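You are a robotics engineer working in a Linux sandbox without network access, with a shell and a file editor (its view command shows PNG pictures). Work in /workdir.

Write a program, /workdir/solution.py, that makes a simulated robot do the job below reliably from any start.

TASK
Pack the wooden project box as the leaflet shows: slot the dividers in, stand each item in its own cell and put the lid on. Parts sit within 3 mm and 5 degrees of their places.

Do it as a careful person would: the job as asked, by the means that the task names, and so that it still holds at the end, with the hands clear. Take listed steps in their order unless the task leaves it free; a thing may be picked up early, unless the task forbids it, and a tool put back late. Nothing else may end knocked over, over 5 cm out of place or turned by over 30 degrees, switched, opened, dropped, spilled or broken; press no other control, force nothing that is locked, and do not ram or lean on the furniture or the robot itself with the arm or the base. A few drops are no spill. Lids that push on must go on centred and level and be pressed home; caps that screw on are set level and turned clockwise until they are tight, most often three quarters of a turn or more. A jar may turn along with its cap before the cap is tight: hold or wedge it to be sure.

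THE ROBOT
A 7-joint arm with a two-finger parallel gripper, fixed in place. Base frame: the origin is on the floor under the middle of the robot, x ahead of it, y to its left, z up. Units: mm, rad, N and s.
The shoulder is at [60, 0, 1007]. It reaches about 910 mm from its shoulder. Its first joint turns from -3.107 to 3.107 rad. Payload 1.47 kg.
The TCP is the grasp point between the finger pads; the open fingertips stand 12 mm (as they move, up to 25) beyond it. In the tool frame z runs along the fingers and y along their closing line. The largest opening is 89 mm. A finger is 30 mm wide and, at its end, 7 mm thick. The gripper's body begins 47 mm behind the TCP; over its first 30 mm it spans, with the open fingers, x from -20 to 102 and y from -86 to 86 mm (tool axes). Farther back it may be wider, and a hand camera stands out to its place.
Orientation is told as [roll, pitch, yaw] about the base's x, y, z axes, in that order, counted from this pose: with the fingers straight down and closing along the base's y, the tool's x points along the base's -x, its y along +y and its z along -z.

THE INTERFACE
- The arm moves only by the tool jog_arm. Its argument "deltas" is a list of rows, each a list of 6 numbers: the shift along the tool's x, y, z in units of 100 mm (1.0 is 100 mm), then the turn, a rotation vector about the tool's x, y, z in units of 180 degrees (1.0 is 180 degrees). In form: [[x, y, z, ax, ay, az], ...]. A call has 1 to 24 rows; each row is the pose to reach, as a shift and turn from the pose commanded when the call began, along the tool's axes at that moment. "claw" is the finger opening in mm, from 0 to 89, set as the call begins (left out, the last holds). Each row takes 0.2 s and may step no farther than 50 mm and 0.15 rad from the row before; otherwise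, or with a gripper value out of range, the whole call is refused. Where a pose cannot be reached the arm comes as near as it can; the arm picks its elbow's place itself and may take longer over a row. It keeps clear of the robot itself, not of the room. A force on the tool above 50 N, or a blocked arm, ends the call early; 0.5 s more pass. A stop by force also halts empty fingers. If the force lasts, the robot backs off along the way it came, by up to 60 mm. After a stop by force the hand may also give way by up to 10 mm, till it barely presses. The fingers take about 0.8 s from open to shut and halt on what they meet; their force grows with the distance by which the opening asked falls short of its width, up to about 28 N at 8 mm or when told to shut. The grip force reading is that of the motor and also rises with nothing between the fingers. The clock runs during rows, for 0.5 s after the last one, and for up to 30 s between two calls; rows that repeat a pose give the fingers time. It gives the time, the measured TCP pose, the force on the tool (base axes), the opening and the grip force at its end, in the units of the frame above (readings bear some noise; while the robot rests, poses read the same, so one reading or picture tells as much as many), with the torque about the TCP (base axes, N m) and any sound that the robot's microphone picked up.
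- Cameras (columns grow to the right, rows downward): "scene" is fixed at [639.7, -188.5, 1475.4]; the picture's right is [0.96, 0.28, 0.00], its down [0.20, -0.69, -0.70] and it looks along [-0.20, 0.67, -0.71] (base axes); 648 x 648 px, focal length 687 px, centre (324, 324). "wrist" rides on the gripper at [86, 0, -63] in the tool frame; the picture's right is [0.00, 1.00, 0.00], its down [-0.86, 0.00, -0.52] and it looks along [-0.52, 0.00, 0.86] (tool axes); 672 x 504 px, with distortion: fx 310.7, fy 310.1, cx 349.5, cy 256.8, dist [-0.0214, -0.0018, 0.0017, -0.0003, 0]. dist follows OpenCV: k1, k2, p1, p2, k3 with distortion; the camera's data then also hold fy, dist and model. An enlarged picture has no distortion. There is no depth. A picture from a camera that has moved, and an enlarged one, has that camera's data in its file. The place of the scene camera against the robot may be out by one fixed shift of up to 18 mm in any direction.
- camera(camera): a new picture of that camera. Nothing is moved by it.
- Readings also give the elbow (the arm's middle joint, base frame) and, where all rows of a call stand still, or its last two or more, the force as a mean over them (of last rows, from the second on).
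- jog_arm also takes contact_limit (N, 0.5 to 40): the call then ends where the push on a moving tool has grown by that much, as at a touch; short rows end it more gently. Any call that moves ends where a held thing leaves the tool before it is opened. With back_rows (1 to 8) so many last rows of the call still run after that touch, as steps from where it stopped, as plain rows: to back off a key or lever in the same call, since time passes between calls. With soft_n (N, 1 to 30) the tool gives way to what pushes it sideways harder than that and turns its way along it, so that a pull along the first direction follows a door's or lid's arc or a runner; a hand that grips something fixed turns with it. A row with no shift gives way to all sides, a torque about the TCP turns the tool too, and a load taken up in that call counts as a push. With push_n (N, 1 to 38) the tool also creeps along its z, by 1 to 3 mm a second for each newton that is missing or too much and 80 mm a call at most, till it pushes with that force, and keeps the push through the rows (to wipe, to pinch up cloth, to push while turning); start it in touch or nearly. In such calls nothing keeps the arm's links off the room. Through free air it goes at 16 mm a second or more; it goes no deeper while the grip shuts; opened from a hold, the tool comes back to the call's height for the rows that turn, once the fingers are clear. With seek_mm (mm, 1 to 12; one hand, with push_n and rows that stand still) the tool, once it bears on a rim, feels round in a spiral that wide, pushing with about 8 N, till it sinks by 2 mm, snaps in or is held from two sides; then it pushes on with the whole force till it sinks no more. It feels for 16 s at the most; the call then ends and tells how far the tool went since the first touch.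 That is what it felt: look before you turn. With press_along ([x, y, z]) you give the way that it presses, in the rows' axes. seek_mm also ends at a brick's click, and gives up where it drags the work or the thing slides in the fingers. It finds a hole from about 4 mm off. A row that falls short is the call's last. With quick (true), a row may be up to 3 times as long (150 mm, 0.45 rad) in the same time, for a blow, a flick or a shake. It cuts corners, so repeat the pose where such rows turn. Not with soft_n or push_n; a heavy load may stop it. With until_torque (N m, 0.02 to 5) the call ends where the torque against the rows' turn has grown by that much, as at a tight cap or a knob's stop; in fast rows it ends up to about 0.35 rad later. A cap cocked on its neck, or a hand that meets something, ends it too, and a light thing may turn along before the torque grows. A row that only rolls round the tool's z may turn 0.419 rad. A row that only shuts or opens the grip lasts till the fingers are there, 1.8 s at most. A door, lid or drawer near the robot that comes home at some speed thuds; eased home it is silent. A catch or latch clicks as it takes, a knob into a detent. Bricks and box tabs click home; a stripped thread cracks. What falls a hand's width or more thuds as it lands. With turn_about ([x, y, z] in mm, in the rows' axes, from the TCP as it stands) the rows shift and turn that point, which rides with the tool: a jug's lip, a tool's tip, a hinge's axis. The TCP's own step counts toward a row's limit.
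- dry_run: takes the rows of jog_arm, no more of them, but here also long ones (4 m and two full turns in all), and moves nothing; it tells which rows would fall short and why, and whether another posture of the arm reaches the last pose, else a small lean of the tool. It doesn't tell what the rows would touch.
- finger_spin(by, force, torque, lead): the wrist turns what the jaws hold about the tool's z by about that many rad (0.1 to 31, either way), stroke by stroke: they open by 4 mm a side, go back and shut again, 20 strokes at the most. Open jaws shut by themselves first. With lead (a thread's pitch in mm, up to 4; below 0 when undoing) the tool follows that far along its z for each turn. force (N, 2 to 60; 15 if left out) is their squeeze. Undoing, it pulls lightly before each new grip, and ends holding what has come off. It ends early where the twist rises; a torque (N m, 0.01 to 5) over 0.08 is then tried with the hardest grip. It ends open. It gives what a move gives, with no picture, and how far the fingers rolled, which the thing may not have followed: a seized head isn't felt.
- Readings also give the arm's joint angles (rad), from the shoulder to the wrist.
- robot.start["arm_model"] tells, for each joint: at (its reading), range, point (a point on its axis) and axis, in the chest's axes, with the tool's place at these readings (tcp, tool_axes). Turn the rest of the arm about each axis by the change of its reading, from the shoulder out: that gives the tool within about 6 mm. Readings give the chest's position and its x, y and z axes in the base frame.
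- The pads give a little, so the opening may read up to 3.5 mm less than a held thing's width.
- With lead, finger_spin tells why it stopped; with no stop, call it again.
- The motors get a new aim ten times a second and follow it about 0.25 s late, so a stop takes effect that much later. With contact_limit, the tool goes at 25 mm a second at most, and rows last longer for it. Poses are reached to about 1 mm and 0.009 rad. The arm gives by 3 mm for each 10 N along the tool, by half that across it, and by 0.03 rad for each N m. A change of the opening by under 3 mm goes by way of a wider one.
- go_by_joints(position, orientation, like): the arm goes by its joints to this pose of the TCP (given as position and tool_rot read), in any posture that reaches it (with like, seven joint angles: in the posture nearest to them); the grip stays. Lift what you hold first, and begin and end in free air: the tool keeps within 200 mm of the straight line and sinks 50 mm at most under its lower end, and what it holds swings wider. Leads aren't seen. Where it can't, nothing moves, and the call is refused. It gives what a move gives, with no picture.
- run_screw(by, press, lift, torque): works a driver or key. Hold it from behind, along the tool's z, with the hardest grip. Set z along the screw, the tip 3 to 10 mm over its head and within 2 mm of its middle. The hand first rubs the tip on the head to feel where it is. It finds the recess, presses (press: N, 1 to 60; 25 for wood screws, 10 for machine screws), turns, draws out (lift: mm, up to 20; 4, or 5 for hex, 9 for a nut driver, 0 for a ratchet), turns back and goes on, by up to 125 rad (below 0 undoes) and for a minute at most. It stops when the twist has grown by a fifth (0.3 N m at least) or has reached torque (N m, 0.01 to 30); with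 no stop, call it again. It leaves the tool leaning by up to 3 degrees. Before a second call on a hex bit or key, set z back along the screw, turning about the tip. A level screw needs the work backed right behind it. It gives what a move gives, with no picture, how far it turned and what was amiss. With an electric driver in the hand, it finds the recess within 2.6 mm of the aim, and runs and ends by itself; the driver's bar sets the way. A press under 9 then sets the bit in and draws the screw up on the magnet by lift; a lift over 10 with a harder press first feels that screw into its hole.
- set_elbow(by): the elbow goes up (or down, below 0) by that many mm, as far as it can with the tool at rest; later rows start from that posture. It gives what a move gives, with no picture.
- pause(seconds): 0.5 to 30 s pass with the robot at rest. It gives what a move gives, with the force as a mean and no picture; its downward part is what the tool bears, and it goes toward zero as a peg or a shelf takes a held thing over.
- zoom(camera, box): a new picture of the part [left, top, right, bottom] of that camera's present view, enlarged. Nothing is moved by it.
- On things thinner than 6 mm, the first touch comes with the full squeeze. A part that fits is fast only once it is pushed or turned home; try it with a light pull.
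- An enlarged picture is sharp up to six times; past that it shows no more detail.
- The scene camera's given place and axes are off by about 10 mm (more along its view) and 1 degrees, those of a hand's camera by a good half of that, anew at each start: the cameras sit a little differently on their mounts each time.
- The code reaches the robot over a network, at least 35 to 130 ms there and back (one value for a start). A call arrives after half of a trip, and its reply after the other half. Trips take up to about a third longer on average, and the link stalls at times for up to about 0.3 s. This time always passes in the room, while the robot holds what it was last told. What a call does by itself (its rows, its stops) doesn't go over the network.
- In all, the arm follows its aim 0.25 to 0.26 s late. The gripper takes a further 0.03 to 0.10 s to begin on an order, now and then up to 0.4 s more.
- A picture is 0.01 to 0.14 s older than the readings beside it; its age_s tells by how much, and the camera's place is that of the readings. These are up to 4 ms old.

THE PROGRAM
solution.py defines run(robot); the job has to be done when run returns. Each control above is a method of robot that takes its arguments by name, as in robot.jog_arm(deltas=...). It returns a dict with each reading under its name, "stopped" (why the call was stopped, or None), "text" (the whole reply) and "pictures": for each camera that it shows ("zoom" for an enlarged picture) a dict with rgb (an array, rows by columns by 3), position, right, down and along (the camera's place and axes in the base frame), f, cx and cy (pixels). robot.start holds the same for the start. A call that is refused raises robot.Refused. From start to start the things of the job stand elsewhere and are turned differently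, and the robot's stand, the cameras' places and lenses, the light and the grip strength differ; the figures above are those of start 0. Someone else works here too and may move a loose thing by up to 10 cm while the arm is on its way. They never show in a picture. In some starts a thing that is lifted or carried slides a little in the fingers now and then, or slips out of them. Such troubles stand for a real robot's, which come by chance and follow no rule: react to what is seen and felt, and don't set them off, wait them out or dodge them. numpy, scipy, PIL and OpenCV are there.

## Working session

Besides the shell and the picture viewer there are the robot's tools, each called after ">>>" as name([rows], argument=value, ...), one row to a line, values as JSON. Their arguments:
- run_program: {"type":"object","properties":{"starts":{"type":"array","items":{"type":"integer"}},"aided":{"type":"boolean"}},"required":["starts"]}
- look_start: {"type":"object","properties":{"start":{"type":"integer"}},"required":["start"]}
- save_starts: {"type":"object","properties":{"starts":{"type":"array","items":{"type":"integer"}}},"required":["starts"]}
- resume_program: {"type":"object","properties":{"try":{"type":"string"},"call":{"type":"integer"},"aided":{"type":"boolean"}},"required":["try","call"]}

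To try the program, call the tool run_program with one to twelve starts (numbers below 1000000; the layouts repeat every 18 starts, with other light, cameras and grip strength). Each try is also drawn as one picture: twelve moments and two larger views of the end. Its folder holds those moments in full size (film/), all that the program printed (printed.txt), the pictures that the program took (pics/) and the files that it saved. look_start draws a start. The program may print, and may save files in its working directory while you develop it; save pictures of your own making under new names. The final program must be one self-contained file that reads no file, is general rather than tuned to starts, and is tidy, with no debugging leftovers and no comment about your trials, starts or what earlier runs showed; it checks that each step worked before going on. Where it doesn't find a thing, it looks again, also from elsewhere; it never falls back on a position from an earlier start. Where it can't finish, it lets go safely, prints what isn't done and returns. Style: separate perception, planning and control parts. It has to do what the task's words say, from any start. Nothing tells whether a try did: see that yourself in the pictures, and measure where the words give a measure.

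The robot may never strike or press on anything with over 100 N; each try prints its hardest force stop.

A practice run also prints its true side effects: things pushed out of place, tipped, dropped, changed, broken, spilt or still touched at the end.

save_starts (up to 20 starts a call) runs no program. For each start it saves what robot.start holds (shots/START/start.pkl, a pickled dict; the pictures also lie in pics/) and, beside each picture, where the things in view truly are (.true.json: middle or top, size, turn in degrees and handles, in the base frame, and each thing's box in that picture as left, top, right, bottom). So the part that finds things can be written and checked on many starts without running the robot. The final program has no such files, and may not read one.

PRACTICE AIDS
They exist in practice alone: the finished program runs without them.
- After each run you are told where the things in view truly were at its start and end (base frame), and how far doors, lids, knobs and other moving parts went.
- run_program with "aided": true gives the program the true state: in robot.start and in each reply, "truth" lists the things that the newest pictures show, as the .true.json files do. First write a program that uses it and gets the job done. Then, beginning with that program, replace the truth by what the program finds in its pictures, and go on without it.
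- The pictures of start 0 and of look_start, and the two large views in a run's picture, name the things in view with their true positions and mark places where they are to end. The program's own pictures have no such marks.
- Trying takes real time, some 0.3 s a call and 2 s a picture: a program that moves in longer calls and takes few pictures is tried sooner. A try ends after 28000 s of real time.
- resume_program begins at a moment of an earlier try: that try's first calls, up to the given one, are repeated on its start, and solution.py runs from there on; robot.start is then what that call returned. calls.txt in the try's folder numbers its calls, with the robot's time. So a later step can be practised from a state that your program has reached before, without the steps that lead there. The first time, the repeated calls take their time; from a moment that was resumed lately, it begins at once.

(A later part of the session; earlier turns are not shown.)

```bash
cd /workdir && ls && wc -l src/*.py && cat build.py ed.py lg.sh && cat x2.py x3.py
```

```text
ba0.py
boxdim.py
build.py
d.py
data.py
dev.py
devhead.py
devtail.py
ed.py
k.py
k2.py
lg.sh
meas.py
mock.py
pics
probe_lib.py
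runs
shots
solution.py
src
src_v1
src_v2
start0
tile.py
v
x1.py
x2.py
x3.py
  131 src/00_head.py
  363 src/10_shapes.py
  613 src/20_see.py
  376 src/30_plan.py
  103 src/40_arm.py
  474 src/50_job.py
 2060 total
import glob,sys
src=''.join(open(f).read() for f in sorted(glob.glob('/workdir/src/*.py')))
if sys.argv[1:]==['final']: src=''.join(l for l in src.splitlines(True) if not l.rstrip().endswith('#D'))
else: src=src+''.join(open(f).read() for f in sys.argv[1:])+'\n'+open('/workdir/devhead.py').read()+open('/workdir/devtail.py').read()
compile(src,'solution.py','exec'); open('/workdir/solution.py','w').write(src); print(len(src.splitlines()),'lines')
def sub(f,a,b):
    f='/workdir/src/'+{'h':'00_head','s':'10_shapes','v':'20_see','p':'30_plan','a':'40_arm','j':'50_job'}[f]+'.py'
    s=open(f).read(); assert s.count(a)==1,(f,a,s.count(a)); open(f,'w').write(s.replace(a,b))
def span(f,a,z,b):
    f='/workdir/src/'+{'h':'00_head','s':'10_shapes','v':'20_see','p':'30_plan','a':'40_arm','j':'50_job'}[f]+'.py'
    s=open(f).read(); assert s.count(a)==1,(f,a,s.count(a)); i=s.index(a); j=s.index(z,i+1) if z else len(s); open(f,'w').write(s[:i]+b+s[j:])
#!/bin/sh
# lg.sh run from to
awk -v a=$2 -v b=$3 '$1>=a && $1<=b' /workdir/runs/$1/log.txt | grep -v "   refine" | sed -e "s/{'contact_limit': \([0-9.]*\)}/L\1/; s/stopped in row \([0-9]*\): the force on the tool changed.*/TOUCH \1/; s/; the commanded.*//; s/  */ /g; s/\[ /[/g; s/ \]/]/g; s/{} //; s/ q \[[^]]*\]//" | cut -c1-190

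_set_down=Packer.set_down; _pack=Packer.pack; _done=set(); _rng=[]
def _sd(self,move):
    arm=self.arm
    if not _rng: _rng.append(np.random.default_rng(SEED+int(abs(arm.robot.start["pictures"]["scene"]["position"][0])*100)))
    r=_rng[0]
    if move.name in DROPS and move.name not in _done and self.scene.in_box(move.target[:3,3]):
        _done.add(move.name); f=min(1,r.uniform(*FRAC))
        self.travel(shifted(self.plan.between(arm.aim,shifted(self.tool_for(move),HOVER*EZ),[f])[0],2*EZ))
        LOG("DROP",move.name,f,WHERE(self.scene,self.carried)); print("DROP",move.name,round(f,2))
        arm.follow([shifted(arm.aim,k*r.normal(size=3)*(1,1,0)) for k in (1,2,3)],claw=arm.opening+10)
        if PARTS[move.name][0] is not None: arm.glide(shifted(arm.aim,30*EZ))
        arm.fingers(0); self.check_hold()
    return _set_down(self,move)
def _pk(self,name):
    if name==STOP: raise Trouble("end of test")
    _pack(self,name)
Packer.set_down=_sd; Packer.pack=_pk
DROPS=[n for n,_,_ in DIVIDERS]; STOP="red bottle"; SEED=0; FRAC=(0.05,1.0)
```

```bash
cd /workdir && cat src/00_head.py src/10_shapes.py
```

```text
"""Packs the wooden project box: dividers, twelve items in their cells, lid.

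The file has four parts: the shapes of the things, perception (fitting those shapes to
pictures), planning (reach, clearance, grasps) and control (the arm and the job's steps).
Units are mm, rad, N and s; poses are 4 x 4 matrices in the base frame.
"""
import dataclasses
import functools
import itertools

import cv2
import numpy as np
from scipy.optimize import least_squares
from scipy.spatial.transform import Rotation

EX, EY, EZ = np.eye(3)
QUARTER = np.pi / 2


class Trouble(Exception):
    """A step did not work as planned."""


# ----------------------------------------------------------------------------------------
# Geometry
# ----------------------------------------------------------------------------------------

def unit(v):
    return v / (np.linalg.norm(v, axis=-1, keepdims=True) + 1e-12)


def wrap(angle, period=2 * np.pi):
    return (angle + period / 2) % period - period / 2


def bearing(v):
    return np.arctan2(v[1], v[0])


def level(angle):
    """The horizontal unit vector with this bearing."""
    return np.array([np.cos(angle), np.sin(angle), 0.0])


def turn(rotvec):
    return cv2.Rodrigues(np.asarray(rotvec, float))[0]


def turn_vector(matrix):
    return Rotation.from_matrix(matrix).as_rotvec()


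def turn_between(a, b):
    """The least rotation that takes direction a to direction b."""
    axis = np.cross(a, b)
    return turn(unit(axis) * np.arctan2(np.linalg.norm(axis), a @ b))


def frame(position=(0, 0, 0), rotation=None):
    pose = np.eye(4)
    pose[:3, 3] = position
    if rotation is not None:
        pose[:3, :3] = rotation
    return pose


def inverse(pose):
    return frame(-pose[:3, 3] @ pose[:3, :3], pose[:3, :3].T)


def shifted(pose, shift):
    return frame(pose[:3, 3] + shift, pose[:3, :3])


def to_world(pose, points):
    return np.asarray(points, float) @ pose[:3, :3].T + pose[:3, 3]


def to_local(pose, points):
    return (np.asarray(points, float) - pose[:3, 3]) @ pose[:3, :3]


def lean(pose):
    """The angle between a thing's own up and the vertical."""
    return np.arccos(np.clip(pose[2, 2], -1, 1))


def gap(a, b):
    """The distance and the angle between two poses."""
    return (np.linalg.norm(a[:3, 3] - b[:3, 3]),
            np.linalg.norm(turn_vector(a[:3, :3] @ b[:3, :3].T)))


def blend(a, b, share):
    twist = turn_vector(b[:3, :3] @ a[:3, :3].T)
    return frame(a[:3, 3] + share * (b - a)[:3, 3], turn(share * twist) @ a[:3, :3])


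def straight(a, b, step, angle_step=0.03):
    """Evenly spaced poses from a, which is left out, to b."""
    distance, angle = gap(a, b)
    count = int(np.ceil(max(distance / step, angle / angle_step, 1)))
    return [blend(a, b, share) for share in np.linspace(0, 1, count + 1)[1:]]


def eased(distance, angle):
    """Shares of a move, one to a row, that start and end softly within the rows' limits."""
    full_rows = max(distance / 42, angle / 0.14, 0.01)
    rows = np.arange(np.ceil(full_rows + 4 if full_rows > 4 else 4 * np.sqrt(full_rows))) + 0.5
    speeds = np.minimum(np.minimum(rows, rows[::-1]), 4)
    return np.cumsum(speeds) / speeds.sum()


def lattice(*axes):
    return np.stack(np.meshgrid(*axes, indexing="ij"), -1).reshape(-1, len(axes)).astype(float)


def block_distance(points, low, high):
    """Signed distance of points from an axis-parallel block."""
    d = np.maximum(np.asarray(low) - points, points - np.asarray(high))
    return np.linalg.norm(np.maximum(d, 0), axis=-1) + np.minimum(d.max(-1), 0)


def block_hides(eye, points, low, high):
    """Which points an axis-parallel block hides from the eye."""
    ray = points - eye + 1e-9
    a, b = (np.asarray(low) - eye) / ray, (np.asarray(high) - eye) / ray
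    enter, leave = np.minimum(a, b).max(-1), np.maximum(a, b).min(-1)
    return (enter < leave) & (enter < 1) & (leave > 0)



# ----------------------------------------------------------------------------------------
# Shapes. Each has its origin in the middle of its foot. It tells its distance from points,
# what it hides, and the edges and painted patches that it shows to an eye.
# ----------------------------------------------------------------------------------------

ANY = np.zeros(3)
SIDES = (EX, -EX, EY, -EY)


def line(start, end, bright=ANY, facing=ANY, step=4.0):
    """Points of a straight edge: place, tangent, brighter side, side it is seen from."""
    start, end = np.asarray(start, float), np.asarray(end, float)
    count = max(2, round(np.linalg.norm(end - start) / step))
    points = start + np.outer((np.arange(count) + 0.5) / count, end - start)
    return np.c_[points, np.tile(np.r_[unit(end - start), bright, facing], (count, 1))]


def rectangle(half, z, outward=0, step=4.0):
    """The edges of a level rectangle; outward is 1 or -1 if the outer or inner side is brighter."""
    half = np.r_[half, 0]
    return [line((n - np.cross(EZ, n)) * half + z * EZ, (n + np.cross(EZ, n)) * half + z * EZ,
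                 outward * n, step=step) for n in SIDES]


def beside(outward):
    """The side from which an upright face is seen at more than a grazing angle."""
    return outward - 0.12 * EZ


def ridge(start, end, outward, step=6.0):
    """A top edge. Where the side under it shows, the top is the brighter of the two."""
    return [line(start, end, -outward, beside(outward), step),
            line(start, end, ANY, -beside(outward), step)]


def patch(points, facing):
    """Painted points: place, side they are seen from."""
    return np.c_[points, np.tile(facing, (len(points), 1))]


def block_skin(low, high, step):
    """Points spread over the faces of a block."""
    points = lattice(*(np.linspace(a, b, int(np.ceil(abs(b - a) / step)) + 1)
                       for a, b in zip(low, high)))
    return points[(np.isclose(points, low) | np.isclose(points, high)).any(1)]


class Blocks:
    """A shape made of axis-parallel blocks, each given by two opposite corners."""

    is_round, seam = False, None

    def __init__(self, blocks, lines=(), paints=()):
        self.blocks = np.sort(np.array(blocks, float), axis=1)
        self.lines = np.vstack([np.zeros((0, 12)), *lines])
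        self.paints = dict(paints)
        self.low, self.high = self.blocks[:, 0].min(0), self.blocks[:, 1].max(0)
        self.middle = (self.low + self.high) / 2
        self.radius = np.linalg.norm(self.high - self.middle)

    def skin(self):
        return np.vstack([block_skin(low, high, max(3, 0.43 * min(high - low)))
                          for low, high in self.blocks])

    def distance(self, points):
        return np.min([block_distance(points, *block) for block in self.blocks], axis=0)

    def hides(self, eye, points, margin=-0.3):
        return np.any([block_hides(eye, points, low - margin, high + margin)
                       for low, high in self.blocks], axis=0)

    def shown(self, eye, rows):
        points, facing = rows[:, :3], rows[:, -3:]
        faced = ~facing.any(1) | ((unit(eye - points) * facing).sum(1) > 0)
        return rows[faced & ~self.hides(eye, points)]

    def edges(self, eye):
        return self.shown(eye, self.lines)[:, :9]

    def patches(self, eye, up):
        return {paint: self.shown(eye, rows)[:, :3] for paint, rows in self.paints.items()}


class Round:
    """A turned shape. Its profile lists radius, height and the paint from there upward.

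    A mirror shows its paint only where it faces up. A seam is the height of a fine line that
    tells the top from the foot.
    """

    is_round = True
    STEPS = 40

    def __init__(self, *profile, seam=None, mirror=False):
        corners, paints = [(0, profile[0][1])], [None]
        for a, b in zip(profile, profile[1:] + ((0, profile[-1][1]),)):
            count = int(np.ceil(np.hypot(b[0] - a[0], b[1] - a[1]) / 3))
            corners += list(np.linspace(a[:2], b[:2], count, endpoint=False))
            paints += [a[2]] * count
        self.r, self.z = np.array(corners + [(0, profile[-1][1])], float).T
        self.paints, self.seam, self.mirror = np.array(paints), seam, mirror
        self.height, self.girth = self.z[-1], self.r.max()
        self.middle = EZ * (self.z[0] + self.height) / 2
        self.radius = np.hypot(self.girth, self.height - self.middle[2])
        angles = np.arange(self.STEPS) * 2 * np.pi / self.STEPS
        self.out = np.stack([np.cos(angles), np.sin(angles), 0 * angles], -1)
        self.rings = self.r[:, None, None] * self.out + self.z[:, None, None] * EZ
        self.faces = (self.rings[1:] + self.rings[:-1]) / 2
        self.slope = unit(np.c_[np.diff(self.r), np.diff(self.z)])
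        self.normals = self.slope[:, 1, None, None] * self.out - self.slope[:, 0, None, None] * EZ
        self.skin = self.rings[self.r > 0.4 * self.girth, ::2].reshape(-1, 3)

    def radius_at(self, z):
        return np.interp(z, self.z, self.r)

    def distance(self, points):
        z = points[..., 2]
        beside = (np.hypot(points[..., 0], points[..., 1])
                  - self.radius_at(np.clip(z, self.z[0] + 0.01, self.height - 0.01)))
        beyond = np.maximum(self.z[0] - z, z - self.height)
        return np.where((beside > 0) & (beyond > 0), np.hypot(beside, beyond),
                        np.maximum(beside, beyond))

    def hides(self, eye, points, margin=-0.3):
        along = np.arange(1.0, 2 * self.radius, 2.0)[:, None, None]
        toward = unit(eye - points)
        skip = np.maximum(((self.middle - points) * toward).sum(1) - self.radius, 0)
        return (self.distance(points + toward * (skip[:, None] + along)) < margin).any(0)

    def edges(self, eye):
        """The outline: ring arcs where the surface turns away, and the flanks between them."""
        faced = ((eye - self.faces) * self.normals).sum(-1) > 0
        ring, step = np.nonzero(faced[1:] != faced[:-1])
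        a, b = self.slope[ring], self.slope[ring + 1]
        convex = a[:, 0] * b[:, 1] > a[:, 1] * b[:, 0]
        rows = [np.c_[self.rings[ring + 1, step], np.cross(EZ, self.out[step])][convex]]
        r, z = self.faces[:, 0, 0], self.faces[:, 0, 2]
        dr, dz = self.slope.T
        cosine = (r * dz + (eye[2] - z) * dr) / (dz * np.hypot(eye[0], eye[1]) + 1e-9)
        for side in (1, -1):
            angle = bearing(eye) + side * np.arccos(np.clip(cosine, -1, 1))
            x, y = np.cos(angle), np.sin(angle)
            rows.append(np.c_[r * x, r * y, z, dr * x, dr * y, dz][abs(cosine) < 1])
        rows = np.vstack(rows)
        rows = rows[~self.hides(eye, rows[:, :3])]
        return np.c_[rows, np.zeros((len(rows), 3))]

    def patches(self, eye, up):
        faced = (unit(eye - self.faces) * self.normals).sum(-1) > 0.25
        faced[:, 1::2] = False
        if self.mirror:
            faced &= self.normals @ up > 0.7
        faced &= (self.paints.astype(bool) & (self.faces[:, 0, 0] > 3))[:, None]
        points, paints = self.faces[faced], self.paints[np.nonzero(faced)[0]]
        seen = ~self.hides(eye, points)
        return {paint: points[seen & (paints == paint)] for paint in sorted(set(paints))}


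BOARD_HALF, BOARD_THICKNESS = np.array([399.0, 280.0]), 9.0
BOX_INNER, BOX_OUTER = np.array([104.0, 75.1, 0]), np.array([112.3, 83.35, 0])
BOX_FLOOR, BOX_RIM = 5.0, 70.2
GROOVES_X, GROOVES_Y, GROOVE_HALF = (-52.0, 0.0, 52.0), (25.0, -25.0), 2.38
CELLS_X, CELLS_Y = (-78.0, -26.0, 26.0, 78.0), (50.0, 0.0, -50.0)
DIVIDER_HEIGHT, DIVIDER_HALF, NOTCH_HALF = 36.0, 1.5, 2.2
RACK_PITCH, RACK_RAIL = 31.0, 55.0
LID_PLATE, LID_FRAME = np.array([112.5, 83.5]), np.array([102.5, 73.5])
LID_BAR, LID_LIP = 6.0, 5.0
LEAFLET_LEAN = np.radians(30)


def box_shape():
    blocks = [(-BOX_OUTER, BOX_OUTER + BOX_FLOOR * EZ)]
    lines = rectangle(BOX_OUTER[:2], BOX_RIM, step=8)
    for n in SIDES:
        t = np.cross(EZ, n)
        blocks.append((n * BOX_INNER - t * BOX_OUTER, (n + t) * BOX_OUTER + BOX_RIM * EZ))
        for z, bright in ((BOX_RIM, n), (BOX_FLOOR, -n)):
            lines.append(line((n - t) * BOX_INNER + z * EZ, (n + t) * BOX_INNER + z * EZ,
                              bright, beside(-n), 6))
        for groove, side in itertools.product(GROOVES_Y if n[0] else GROOVES_X, (1, -1)):
            foot = n * BOX_INNER + t * (groove + side * GROOVE_HALF)
            lines.append(line(foot + 10 * EZ, foot + (BOX_RIM - 2) * EZ, side * t, beside(-n), 6))
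    return Blocks(blocks, lines)


def divider_shape(length, paint, notches, mouth):
    """A divider whose notches open at the height of mouth."""
    x, y, z = length / 2, DIVIDER_HALF, DIVIDER_HEIGHT
    lines, faces = [], []
    for side in (1, -1):
        face, facing = side * y, beside(side * EY)
        lines += ridge((-x, face, z), (x, face, z), side * EY)
        lines.append(line((-x, face, 0), (x, face, 0), ANY, side * EY - 0.6 * EZ, 6))
        lines.append(line((side * x, -y, z), (side * x, y, z)))
        lines += [line((end, face, 2), (end, face, z - 1), ANY, facing, 2) for end in (x, -x)]
        for at in np.add(notches, side * NOTCH_HALF):
            lines.append(line((at, face, z / 2), (at, face, mouth), ANY, side * EY - EZ, 3))
            if mouth:
                lines.append(line((at, -y, z), (at, y, z), side * EX, step=1))
        faces.append(patch(lattice(np.linspace(8 - x, x - 8, 10), [face], [z - 12, z - 4]), facing))
    return Blocks([((-x, -y, 0), (x, y, z))], lines, {paint: np.vstack(faces)})


def rack_shape(dividers):
    """The rack with its dividers, which stand side by side from the back to the front."""
    reach = RACK_PITCH * 2.5
    blocks = [((x - 6, -reach, 0), (x + 6, reach, 12)) for x in (RACK_RAIL, -RACK_RAIL)]
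    lines, paints = [], {}
    for slot, shape in enumerate(dividers):
        shift = np.r_[rack_slot(slot), np.zeros(9)]
        blocks.append(shape.blocks[0] + shift[:3])
        lines.append(shape.lines + shift)
        for paint, rows in shape.paints.items():
            paints[paint] = np.vstack([paints.get(paint, np.zeros((0, 6))), rows + shift[:6]])
    return Blocks(blocks, lines, paints)


def rack_slot(slot):
    return EY * RACK_PITCH * (2 - slot)


class Lid(Blocks):
    """A clear plate with a wooden frame under it and a knob on top."""

    def __init__(self):
        outer, inner = np.r_[LID_FRAME, 0], np.r_[LID_FRAME - LID_BAR, 0]
        bars, lines, top = [], [], LID_LIP * EZ
        for n in SIDES:
            t = np.cross(EZ, n)
            bars.append((n * inner - t * outer, (n + t) * outer + top))
            lines += ridge((n - t) * outer + top, (n + t) * outer + top, n)
            lines += ridge((n - t) * inner + top, (n + t) * inner + top, -n)
        super().__init__(bars, lines)
        self.plate = np.r_[-LID_PLATE, LID_LIP], np.r_[LID_PLATE, LID_LIP + 4]
        self.knob = Round((7, 10, "rosewood"), (7, 22, "rosewood"), (11.5, 24, "rosewood"),
                          (11.5, 34.5, "rosewood"), (10, 36, "rosewood"))
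        self.radius = np.linalg.norm(LID_PLATE)
        self.skin = np.vstack([self.skin[::4], block_skin(*self.plate, 20)])

    def distance(self, points):
        return np.minimum(block_distance(points, *self.plate), self.knob.distance(points))

    def edges(self, eye):
        return np.vstack([super().edges(eye), self.knob.edges(eye)])

    def patches(self, eye, up):
        return self.knob.patches(eye, up)


def bottle(paint):
    return Round((15.4, 0, None), (16.1, 1.5, paint), (16.1, 8, None), (16.1, 28, paint),
                 (16.1, 37, paint), (11.6, 42, paint), (11.6, 57.8, paint), (10.4, 59, paint))


def spool(paint):
    return Round((17.7, 0, None), (17.7, 3, None), (17, 3.1, paint), (17, 50.3, paint),
                 (10.4, 51, None), (10.4, 55.7, "beech"))


def fingertip(opening):
    """How far the fingertips stand beyond the TCP."""
    return np.sqrt(55 ** 2 - ((opening - 17) / 2) ** 2) - 29.8


@functools.lru_cache(maxsize=None)
def hand_shape(opening, with_camera=False):
    """Fingers, linkage, body, camera and wrist in the tool frame."""
    y, tip = opening / 2, fingertip(opening)
    finger = [((-15, y, tip - 40), (15, y + 7, tip)),
              ((-8, y + 7, tip - 44), (8, y + 12.5, tip - 6)),
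              ((-13, y + 2, tip - 52), (13, y + 24, tip - 42)),
              ((-13, y / 2, tip - 80), (13, 0.8 * y + 51, tip - 52))]
    blocks = [np.array(block) * (1, side, 1) for block in finger for side in (1, -1)]
    blocks += [((-25, -51, -110), (27, 51, -47)), ((-40, -50, -270), (40, 50, -110)),
               ((-56, -25, -112), (-25, 25, -75))]
    if with_camera:
        blocks += [((27, -7, -125), (75, 7, -75)), ((70, -15, -82), (102, 15, -50))]
    return Blocks(blocks)


BOX, LID = box_shape(), Lid()
BOARD = Blocks([(np.r_[-BOARD_HALF, 0], np.r_[BOARD_HALF, BOARD_THICKNESS])],
               rectangle(BOARD_HALF, BOARD_THICKNESS, -1, 10))
TABLE = Blocks([((-2000, -2000, -40), (2000, 2000, 0))])
LEAFLET = Blocks([((-212, 0, 0), (212, 3, 300))],
                 [line((-212, 0, z), (212, 0, z), step=8) for z in (0, 300)]
                 + [line((x, 0, 0), (x, 0, 300), step=8) for x in (-212, 212)],
                 {"paper": patch(lattice((-207, -72, 66, 207), [0], np.linspace(15, 255, 7)), ANY)})
LONG = divider_shape(214, "maple", GROOVES_X, DIVIDER_HEIGHT)
SHORT = divider_shape(156, "walnut", GROOVES_Y, 0)
SLATS = (LONG, SHORT)
RACK, EMPTY_RACK = rack_shape([LONG, LONG, SHORT, SHORT, SHORT]), rack_shape([])

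# What the leaflet shows, in its order: name, shape and place in the box (x right, y back).
DIVIDERS = ([(f"long divider {i + 1}", LONG, frame((0, y, BOX_FLOOR)))
             for i, y in enumerate(GROOVES_Y)]
            + [(f"short divider {i + 1}", SHORT, frame((x, 0, BOX_FLOOR), turn(QUARTER * EZ)))
               for i, x in enumerate(GROOVES_X)])
ROWS = ([(f"{paint} bottle", bottle(paint)) for paint in ("red", "orange", "blue", "black")],
        [(f"{paint} spool", spool(paint)) for paint in ("cream", "green", "purple", "teal")],
        [("edge slicker", Round(*((r, z, "rosewood") for r, z in (
            (13.4, 0), (14.4, 1), (14.4, 9), (10.5, 13), (14.4, 17), (14.4, 22), (11.5, 25),
            (14.4, 28), (14.4, 35), (8.8, 41), (8.8, 56), (6, 59))))),
         ("beeswax stick", Round((15, 0, "yellow"), (16, 1, "yellow"), (16, 53, "yellow"),
                                 (14, 55, "yellow"), seam=52.5)),
         ("rivet tin", Round((17, 0, "steel"), (17.9, 1, "steel"), (17.9, 53, "steel"),
                             (17.2, 54, "steel"), seam=42, mirror=True)),
         ("leather stamp", Round((14.7, 0, "brass"), (14.7, 7, "brass"), (7, 12, None),
                                 (7, 51, None), (8.8, 51, None), (8.8, 56, None),
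                                 (6.5, 58, "steel")))])
ITEMS = [(name, shape, frame((x, y, BOX_FLOOR)))
         for row, y in zip(ROWS, CELLS_Y) for (name, shape), x in zip(row, CELLS_X)]
PARTS = {name: (shape, place) for name, shape, place in
         DIVIDERS + ITEMS + [("lid", LID, frame((0, 0, BOX_RIM - LID_LIP)))]}


@dataclasses.dataclass(eq=False)
class Thing:
    """A shape at a pose."""

    shape: object
    pose: np.ndarray

    @property
    def middle(self):
        return to_world(self.pose, self.shape.middle)

    @property
    def stands(self):
        return self.shape.is_round and lean(self.pose) < 0.02

    @property
    def skin(self):
        return to_world(self.pose, self.shape.skin)

    @property
    def flipped(self):
        """The thing with its top and foot exchanged."""
        return Thing(self.shape, self.pose @ frame(2 * self.shape.middle, turn(np.pi * EX)))

    def distance(self, points):
        return self.shape.distance(to_local(self.pose, points))

    def hides(self, eye, points, margin):
        return self.shape.hides(to_local(self.pose, eye), to_local(self.pose, points), margin)


def centred(shape, middle, rotation):
    return Thing(shape, frame(middle - rotation @ shape.middle, rotation))


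def clearance(points, obstacles, enough=30.0):
    """The least distance between the points and the obstacles, up to enough."""
    least, squares = enough, (points * points).sum(1)
    for thing in obstacles:
        middle = thing.middle
        near = squares - points @ (2 * middle) < (thing.shape.radius + least) ** 2 - middle @ middle
        if near.any():
            least = min(least, thing.distance(points[near]).min())
    return least
```

```bash
cd /workdir && sed -n 1,330p src/20_see.py
```

```text
# ----------------------------------------------------------------------------------------
# Perception: search pictures for a shape, then fit its edges
# ----------------------------------------------------------------------------------------

OPPONENT = np.float32([[0.33, 0.34, 0.33], [1, -1, 0], [0.35, 0.35, -0.7]])
DIRECTIONS = 12
BOARD_COLOUR = np.float32([185, 150, 95])

# Brightness, redness and yellowness of each paint in light that gives the board its colour
# above, and by how much each of the three varies.
PAINTS = {
    "red": ((4.40, 0.75, 0.37), (0.28, 0.18, 0.08)),
    "orange": ((4.75, 0.48, 0.63), (0.27, 0.07, 0.11)),
    "blue": ((4.46, -0.09, -0.26), (0.27, 0.11, 0.15)),
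    "black": ((4.12, 0.09, 0.15), (0.27, 0.06, 0.10)),
    "cream": ((5.02, 0.15, 0.28), (0.22, 0.025, 0.035)),
    "green": ((4.21, -0.42, 0.23), (0.27, 0.15, 0.07)),
    "purple": ((4.37, 0.40, -0.14), (0.25, 0.09, 0.08)),
    "teal": ((4.44, -0.64, -0.13), (0.25, 0.18, 0.08)),
    "yellow": ((4.75, 0.28, 0.77), (0.33, 0.05, 0.11)),
    "brass": ((4.88, 0.24, 0.64), (0.38, 0.06, 0.09)),
    "steel": ((5.19, 0.04, 0.12), (0.25, 0.04, 0.06)),
    "rosewood": ((4.15, 0.36, 0.36), (0.22, 0.09, 0.08)),
    "beech": ((5.10, 0.20, 0.35), (0.22, 0.04, 0.05)),
    "maple": ((4.78, 0.21, 0.37), (0.30, 0.05, 0.06)),
    "walnut": ((4.19, 0.37, 0.46), (0.28, 0.05, 0.06)),
    "paper": ((5.30, 0.06, 0.15), (0.20, 0.04, 0.05)),
}


def tones(rgb, black):
    """Logarithmic brightness, redness and yellowness."""
    return cv2.transform(cv2.log(rgb.astype(np.float32) + black), OPPONENT)


def sample(image, pixels, interpolation=cv2.INTER_LINEAR):
    return cv2.remap(image, pixels.astype(np.float32), None, interpolation)


def thinned(rows, count):
    return rows[np.linspace(0, len(rows) - 1, count).astype(int)] if len(rows) > count else rows


class Camera:
    """What is learnt of a camera: how it is off its told place, and its colour balance."""

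    def __init__(self, shift, angle):
        self.spread = np.repeat([shift, angle], 3)
        self.error = np.zeros(6)
        self.gain = np.ones(3, np.float32)

    @property
    def offset(self):
        return frame(self.error[:3], turn(self.error[3:]))


class View:
    """One picture, with the hand that may block parts of it."""

    def __init__(self, picture, camera, hand):
        self.rgb, self.camera, self.hand = np.asarray(picture["rgb"], np.uint8), camera, hand
        self.f, self.centre = picture["f"], np.array([picture["cx"], picture["cy"]]) - 0.5
        self.size = np.array(self.rgb.shape[1::-1])
        axes = np.array([picture["right"], picture["down"], picture["along"]]).T
        self.told = frame(picture["position"], Rotation.from_matrix(axes).as_matrix())
        self.tones = cv2.GaussianBlur(tones(self.rgb, 60), (0, 0), 0.8)
        self.maps = {}

    @property
    def pose(self):
        return self.told @ self.camera.offset

    @property
    def eye(self):
        return to_world(self.told, self.camera.error[:3])

    def project(self, points):
        local = to_local(self.pose, points)
        return local[..., :2] / np.maximum(local[..., 2:], 1) * self.f + self.centre

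    def unblocked(self, points, blockers):
        seen = np.ones(len(points), bool)
        for thing in blockers:
            seen[seen] = ~thing.hides(self.eye, points[seen], 0.7)
        return seen

    def shows(self, points, blockers=()):
        """Which points lie in the picture, hidden neither by the hand nor by the blockers."""
        pixels = self.project(points)
        inside = ((pixels > 5) & (pixels < self.size - 6)).all(-1)
        return inside & self.unblocked(points, (self.hand, *blockers))

    def edges_of(self, thing, visible):
        """Points, tangents, brighter sides and apparent lengths of the thing's visible edges."""
        rows = thing.shape.edges(to_local(thing.pose, self.eye))
        points = to_world(thing.pose, rows[:, :3])
        seen = visible(points)
        points, rows, rotation = points[seen], rows[seen], thing.pose[:3, :3]
        tangents = rows[:, 3:6] @ rotation.T
        lengths = np.linalg.norm(np.cross(unit(points - self.eye), tangents), axis=1)
        return points, tangents, rows[:, 6:9] @ rotation.T * (rotation[2, 2] > 0.8), lengths

    def free(self):
        """1 for each pixel that the hand leaves free."""
        mask = np.ones(self.rgb.shape[:2], np.uint8)
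        for low, high in self.hand.shape.blocks:
            corners = self.project(to_world(self.hand.pose, lattice(*zip(low - 1, high + 1))))
            cv2.fillConvexPoly(mask, cv2.convexHull(np.int32(np.clip(corners, -1e4, 1e4))), 0)
        return mask

    def segments(self):
        """The rays to the two ends of each of the picture's longest straight edges."""
        grey = np.uint8(np.clip((self.tones[..., 0] - 4.3) * 190, 0, 255))
        ends = cv2.createLineSegmentDetector(cv2.LSD_REFINE_STD, quant=0.8).detect(grey)[0]
        ends = np.zeros((0, 2, 2)) if ends is None else ends.reshape(-1, 2, 2)
        ends = ends[self.free[tuple(np.int32(ends.mean(1).clip(0, self.size - 1)).T[::-1])] > 0]
        ends = ends[np.argsort(-np.linalg.norm(ends[:, 1] - ends[:, 0], axis=1))[:90]]
        rays = np.concatenate([(ends - self.centre) / self.f, np.ones((len(ends), 2, 1))], -1)
        return rays @ self.pose[:3, :3].T

    def edge_map(self, slack):
        """For each direction, one under the other: is such an edge within slack pixels?"""
        if slack not in self.maps:
            gx, gy = (cv2.Sobel(self.tones, cv2.CV_32F, *d, scale=1 / 8) for d in ((1, 0), (0, 1)))
            xx, xy, yy = (cv2.transform(g, np.ones((1, 3))) for g in (gx * gx, gx * gy, gy * gy))
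            energy = xx + yy + 1e-9
            strength = energy / (cv2.dilate(energy, np.ones((3, 3))) + 0.014 ** 2)
            disc = cv2.getStructuringElement(cv2.MORPH_ELLIPSE, (2 * slack + 1,) * 2)
            layers = []
            for angle in np.arange(DIRECTIONS) * np.pi / DIRECTIONS:
                c, s = float(np.cos(angle)), float(np.sin(angle))
                across = (s * s * xx - 2 * c * s * xy + c * c * yy) / energy
                layer = 1 + 254 * strength * cv2.pow(across, 6)
                layers.append(cv2.dilate(layer.astype(np.uint8), disc) * self.free)
            self.maps[slack] = np.vstack(layers)
        return self.maps[slack]

    def paint_map(self, paint):
        """How like the paint each pixel is."""
        if paint not in self.maps:
            mean, spread = np.float32(PAINTS[paint])
            off = (tones(cv2.blur(self.rgb, (3, 3)) * self.camera.gain, 20) - mean) / spread
            likeness = 1 / (1 + (cv2.transform(off * off, np.ones((1, 3))) / 8) ** 2)
            self.maps[paint] = (1 + 254 * likeness).astype(np.uint8) * self.free
        return self.maps[paint]

    def tally(self, image, points, weights, shifts, layers=0):
        """For each shift of the points: the weighted sum of a map, and the weight in the picture."""
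        pose = self.pose
        a, b = np.float32(to_local(pose, points)), np.float32(shifts @ pose[:3, :3])
        scale = np.float32(self.f) / np.maximum(a[:, 2, None] + b[:, 2], 1)
        u, v = ((a[:, i, None] + b[:, i]) * scale + np.float32(self.centre[i]) for i in (0, 1))
        u[(v < 0) | (v > self.size[1] - 1)] = -1
        v += np.float32(np.reshape(layers, (-1, 1)) * self.size[1])
        values = cv2.remap(image, u, v, cv2.INTER_NEAREST)
        return np.array([np.float32(weights) @ values / 255, np.float32(weights) @ (values > 0)])


def likeness(thing, views, shifts, slack, blockers=()):
    """How well the thing's edges and paints match the views (0 to 1), for each shift of it."""
    edges, paints = np.zeros((2, len(shifts))), {}
    for view in views:
        points, tangents, _, lengths = view.edges_of(thing, lambda p: view.unblocked(p, blockers))
        if len(points) < 8:
            continue
        keep = thinned(np.arange(len(points)), 90)
        share = min(1.0, len(points) / 50)
        points, tangents, lengths = points[keep], tangents[keep], lengths[keep]
        du, dv = (view.project(points + tangents) - view.project(points)).T
        layers = np.round(np.arctan2(dv, du) / np.pi * DIRECTIONS) % DIRECTIONS
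        pixels = max(1, round(slack * view.f / (view.eye[2] - thing.pose[2, 3])))
        edges += view.tally(view.edge_map(pixels), points, share * lengths / lengths.sum(),
                            shifts, layers)
        eye, up = to_local(thing.pose, view.eye), thing.pose[2, :3]
        for paint, spots in thing.shape.patches(eye, up).items():
            spots = to_world(thing.pose, thinned(spots, 24))
            if len(spots):
                paints[paint] = paints.get(paint, 0) + view.tally(
                    view.paint_map(paint), spots, view.unblocked(spots, blockers), shifts)
    score = edges[0] / (edges[1] + 0.1)
    for matched, seen in paints.values():
        score *= ((matched + 0.5) / (seen + 2)) ** (0.7 / np.sqrt(len(paints)))
    return score


def search(shape, rotations, views, centre, span, step, blockers=(), count=3, heights=(0,)):
    """The best few (score, thing) with one of the rotations, within span of the centre."""
    offsets = np.arange(-span, span + step / 2, step)
    shifts = lattice(offsets, offsets, heights)
    return best([best_shift(centred(shape, centre, rotation), views, shifts, step, blockers)
                 for rotation in rotations], count)


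def best_shift(thing, views, shifts, step, blockers=()):
    """The (score, thing) of the best of the shifts; among like ones that is the least."""
    lengths = np.linalg.norm(shifts, axis=1)
    scores = likeness(thing, views, shifts, 0.5 * step, blockers)
    i = (scores * (1 - 0.03 * lengths / (lengths.max() + 1))).argmax()
    return scores[i], Thing(thing.shape, shifted(thing.pose, shifts[i]))


def climb(thing, views, blockers):
    """The (score, thing) after shifting and turning it every way while the match improves."""
    shape = thing.shape
    levers = [np.linalg.norm(np.cross(shape.skin - shape.middle, axis), axis=1).max()
              for axis in np.eye(3)]
    turns = np.diag(np.reciprocal(levers))[:2 if shape.is_round else 3]
    for step in (3, 3, 2.5, 2, 1.5):
        rotations = [thing.pose[:3, :3] @ turn(1.3 * step * t) for t in (ANY, *turns, *-turns)]
        score, thing = search(shape, rotations, views, thing.middle, 2 * step, step, blockers,
                              heights=step * np.arange(-2, 3))[0]
    return score, thing


def straight_edges(views, low, high):
    """Middle and direction of straight edges that two views show between these heights."""
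    found = []
    for a, b in itertools.combinations(views, 2):
        ends = []
        for near, far in ((a, b), (b, a)):
            planes = np.cross(far.segments[:, 0], far.segments[:, 1])
            depths = (planes @ (far.eye - near.eye)) / (near.segments @ planes.T + 1e-9)
            ends.append(near.eye + near.segments[:, None] * depths.transpose(0, 2, 1)[..., None])
        first, second = ends[0].reshape(-1, 2, 3), ends[1].transpose(1, 0, 2, 3).reshape(-1, 2, 3)
        directions = unit(first[:, 1] - first[:, 0])
        (a0, a1), (b0, b1) = ((pair * directions[:, None]).sum(-1).T for pair in (first, second))
        shared, whole = np.minimum(a1, b1) - np.maximum(a0, b0), np.maximum(a1, b1) - np.minimum(a0, b0)
        heights = np.c_[first[..., 2], second[..., 2]]
        good = (shared > 25) & (whole < 240) & ((heights > low) & (heights < high)).all(1)
        found += zip((shared ** 3 / whole ** 2.5)[good], first[good].mean(1), directions[good])
    return [entry[1:] for entry in best(found, len(found))]


def divider_along(shape, edge, views):
    """The best (score, thing) for a divider that has its top on a straight edge."""
    middle, direction = edge
    shifts = np.outer(np.arange(-90, 91, 3), direction)
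    poses = [frame(middle, turn(roll * direction) @ turn_between(EX, direction))
             @ frame(-DIVIDER_HEIGHT * EZ) for roll in np.radians(range(0, 360, 12))]
    return best([best_shift(Thing(shape, pose), views, shifts, 4) for pose in poses], 1)[0]


def best(scored, count):
    return sorted(scored, key=lambda entry: -entry[0])[:count]


def match_edges(view, thing, reach, blockers):
    """Looks across each edge of the thing for the picture's edge, up to reach mm away."""
    points, tangents, bright, lengths = view.edges_of(thing, lambda p: view.shows(p, blockers))
    if not len(points):
        return points, points, lengths, lengths, lengths
    rays = points - view.eye
    normals = unit(np.cross(rays, tangents))
    pixel = np.linalg.norm(rays, axis=1)[:, None] / view.f
    spread = np.linspace(-1, 1, 41)
    offsets = spread * np.maximum(reach, 1.5 * pixel)
    ahead, behind = (sum(sample(view.tones, view.project(
        (points + along * tangents)[:, None] + normals[:, None] * (offsets + side * pixel)[..., None]),
        cv2.INTER_CUBIC) for along in (-0.5, 0.5)) / 2 for side in (1, -1))
    sign = np.sign((normals * bright).sum(1))[:, None]
    contrast = np.where(sign != 0, sign * (ahead - behind)[..., 0],
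                        np.linalg.norm(ahead - behind, axis=-1))
    peak = (contrast * np.exp(-0.5 * spread ** 2 * (reach > 1))).argmax(1)
    found = (abs(spread[peak]) < 1) & (contrast.max(1) > 0.025)
    return points, normals, offsets[np.arange(len(peak)), peak], lengths * found, lengths


def freedom(shift, rotation=(0, 0, 0), axes=np.eye(3)):
    """The motions that a fit may use, each as large as it is likely to be."""
    return np.kron(np.eye(2), axes) * np.r_[shift, rotation]


def fit(thing, views, motions, reaches=(4, 2, 1, 0.7), blockers=(), calibrate=None):
    """Moves the thing till its edges lie on those in the views; may calibrate a camera too.

    Returns the thing at its new pose and the share of its edges that were found there.
    """
    moved, share = np.zeros(6), 0.0
    for reach in reaches:
        middle, rows = thing.middle, []
        for view in views:
            points, normals, offsets, weights, lengths = match_edges(view, thing, reach, blockers)
            own = np.c_[normals, np.cross(points - middle, normals)] @ motions
            axes = view.pose[:3, :3]
            mount = -np.c_[normals @ axes, np.cross(points - view.eye, normals) @ axes]
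            rows.append(np.c_[own, mount * view.camera.spread * (view.camera is calibrate),
                              offsets, weights, lengths])
        rows = np.vstack(rows)
        slopes, (offsets, weights, lengths) = rows[:, :12], rows[:, 12:].T
        so_far = np.r_[moved, calibrate.error / calibrate.spread if calibrate else np.zeros(6)]
        change = np.zeros(12)
        for scale in np.geomspace(reach, max(reach / 4, 0.2), 8):
            trust = weights / (scale ** 2 + (slopes @ change - offsets) ** 2) / 4
            change = np.linalg.solve(slopes.T @ (slopes * trust[:, None]) + np.eye(12),
                                     slopes.T @ (trust * offsets) - so_far)
        moved += change[:6]
        twist = motions @ change[:6]
        thing = Thing(thing.shape, frame(middle + twist[:3], turn(twist[3:]))
                      @ shifted(thing.pose, -middle))
        if calibrate:
            calibrate.error = calibrate.error + change[6:] * calibrate.spread
        share = weights[abs(slopes @ change - offsets) < 0.7 * reach].sum() / (lengths.sum() + 3)
    return thing, share


def yawed(rotation, angles):
    return [turn(angle * EZ) @ rotation for angle in angles]


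def snap(thing, views, span, motions, angles=(0,), blockers=()):
    """A fine search within span of the thing's pose, then a fit."""
    _, thing = search(thing.shape, yawed(thing.pose[:3, :3], angles), views, thing.middle,
                      span, 1.5, blockers)[0]
    return fit(thing, views, motions, (2.5, 2, 1.2, 0.8), blockers)


def calibrate(camera, views, box, blockers=()):
    """Finds the box's pose and the camera's error that explain all the views together."""
    corners = lattice(*zip(BOX.low, BOX.high))
    sightings = []
    for view in views:
        ray = unit(box.middle - view.eye)
        tries = [snap(Thing(BOX, shifted(box.pose, depth * ray)), [view], 36,
                      freedom([10] * 3, [0.015] * 3), (-0.025, 0, 0.025), blockers)
                 for depth in (-8, 0, 8)]
        seen, share = max(tries, key=lambda entry: entry[1])
        sightings.append((view, view.project(to_world(seen.pose, corners)), share ** 2))
```

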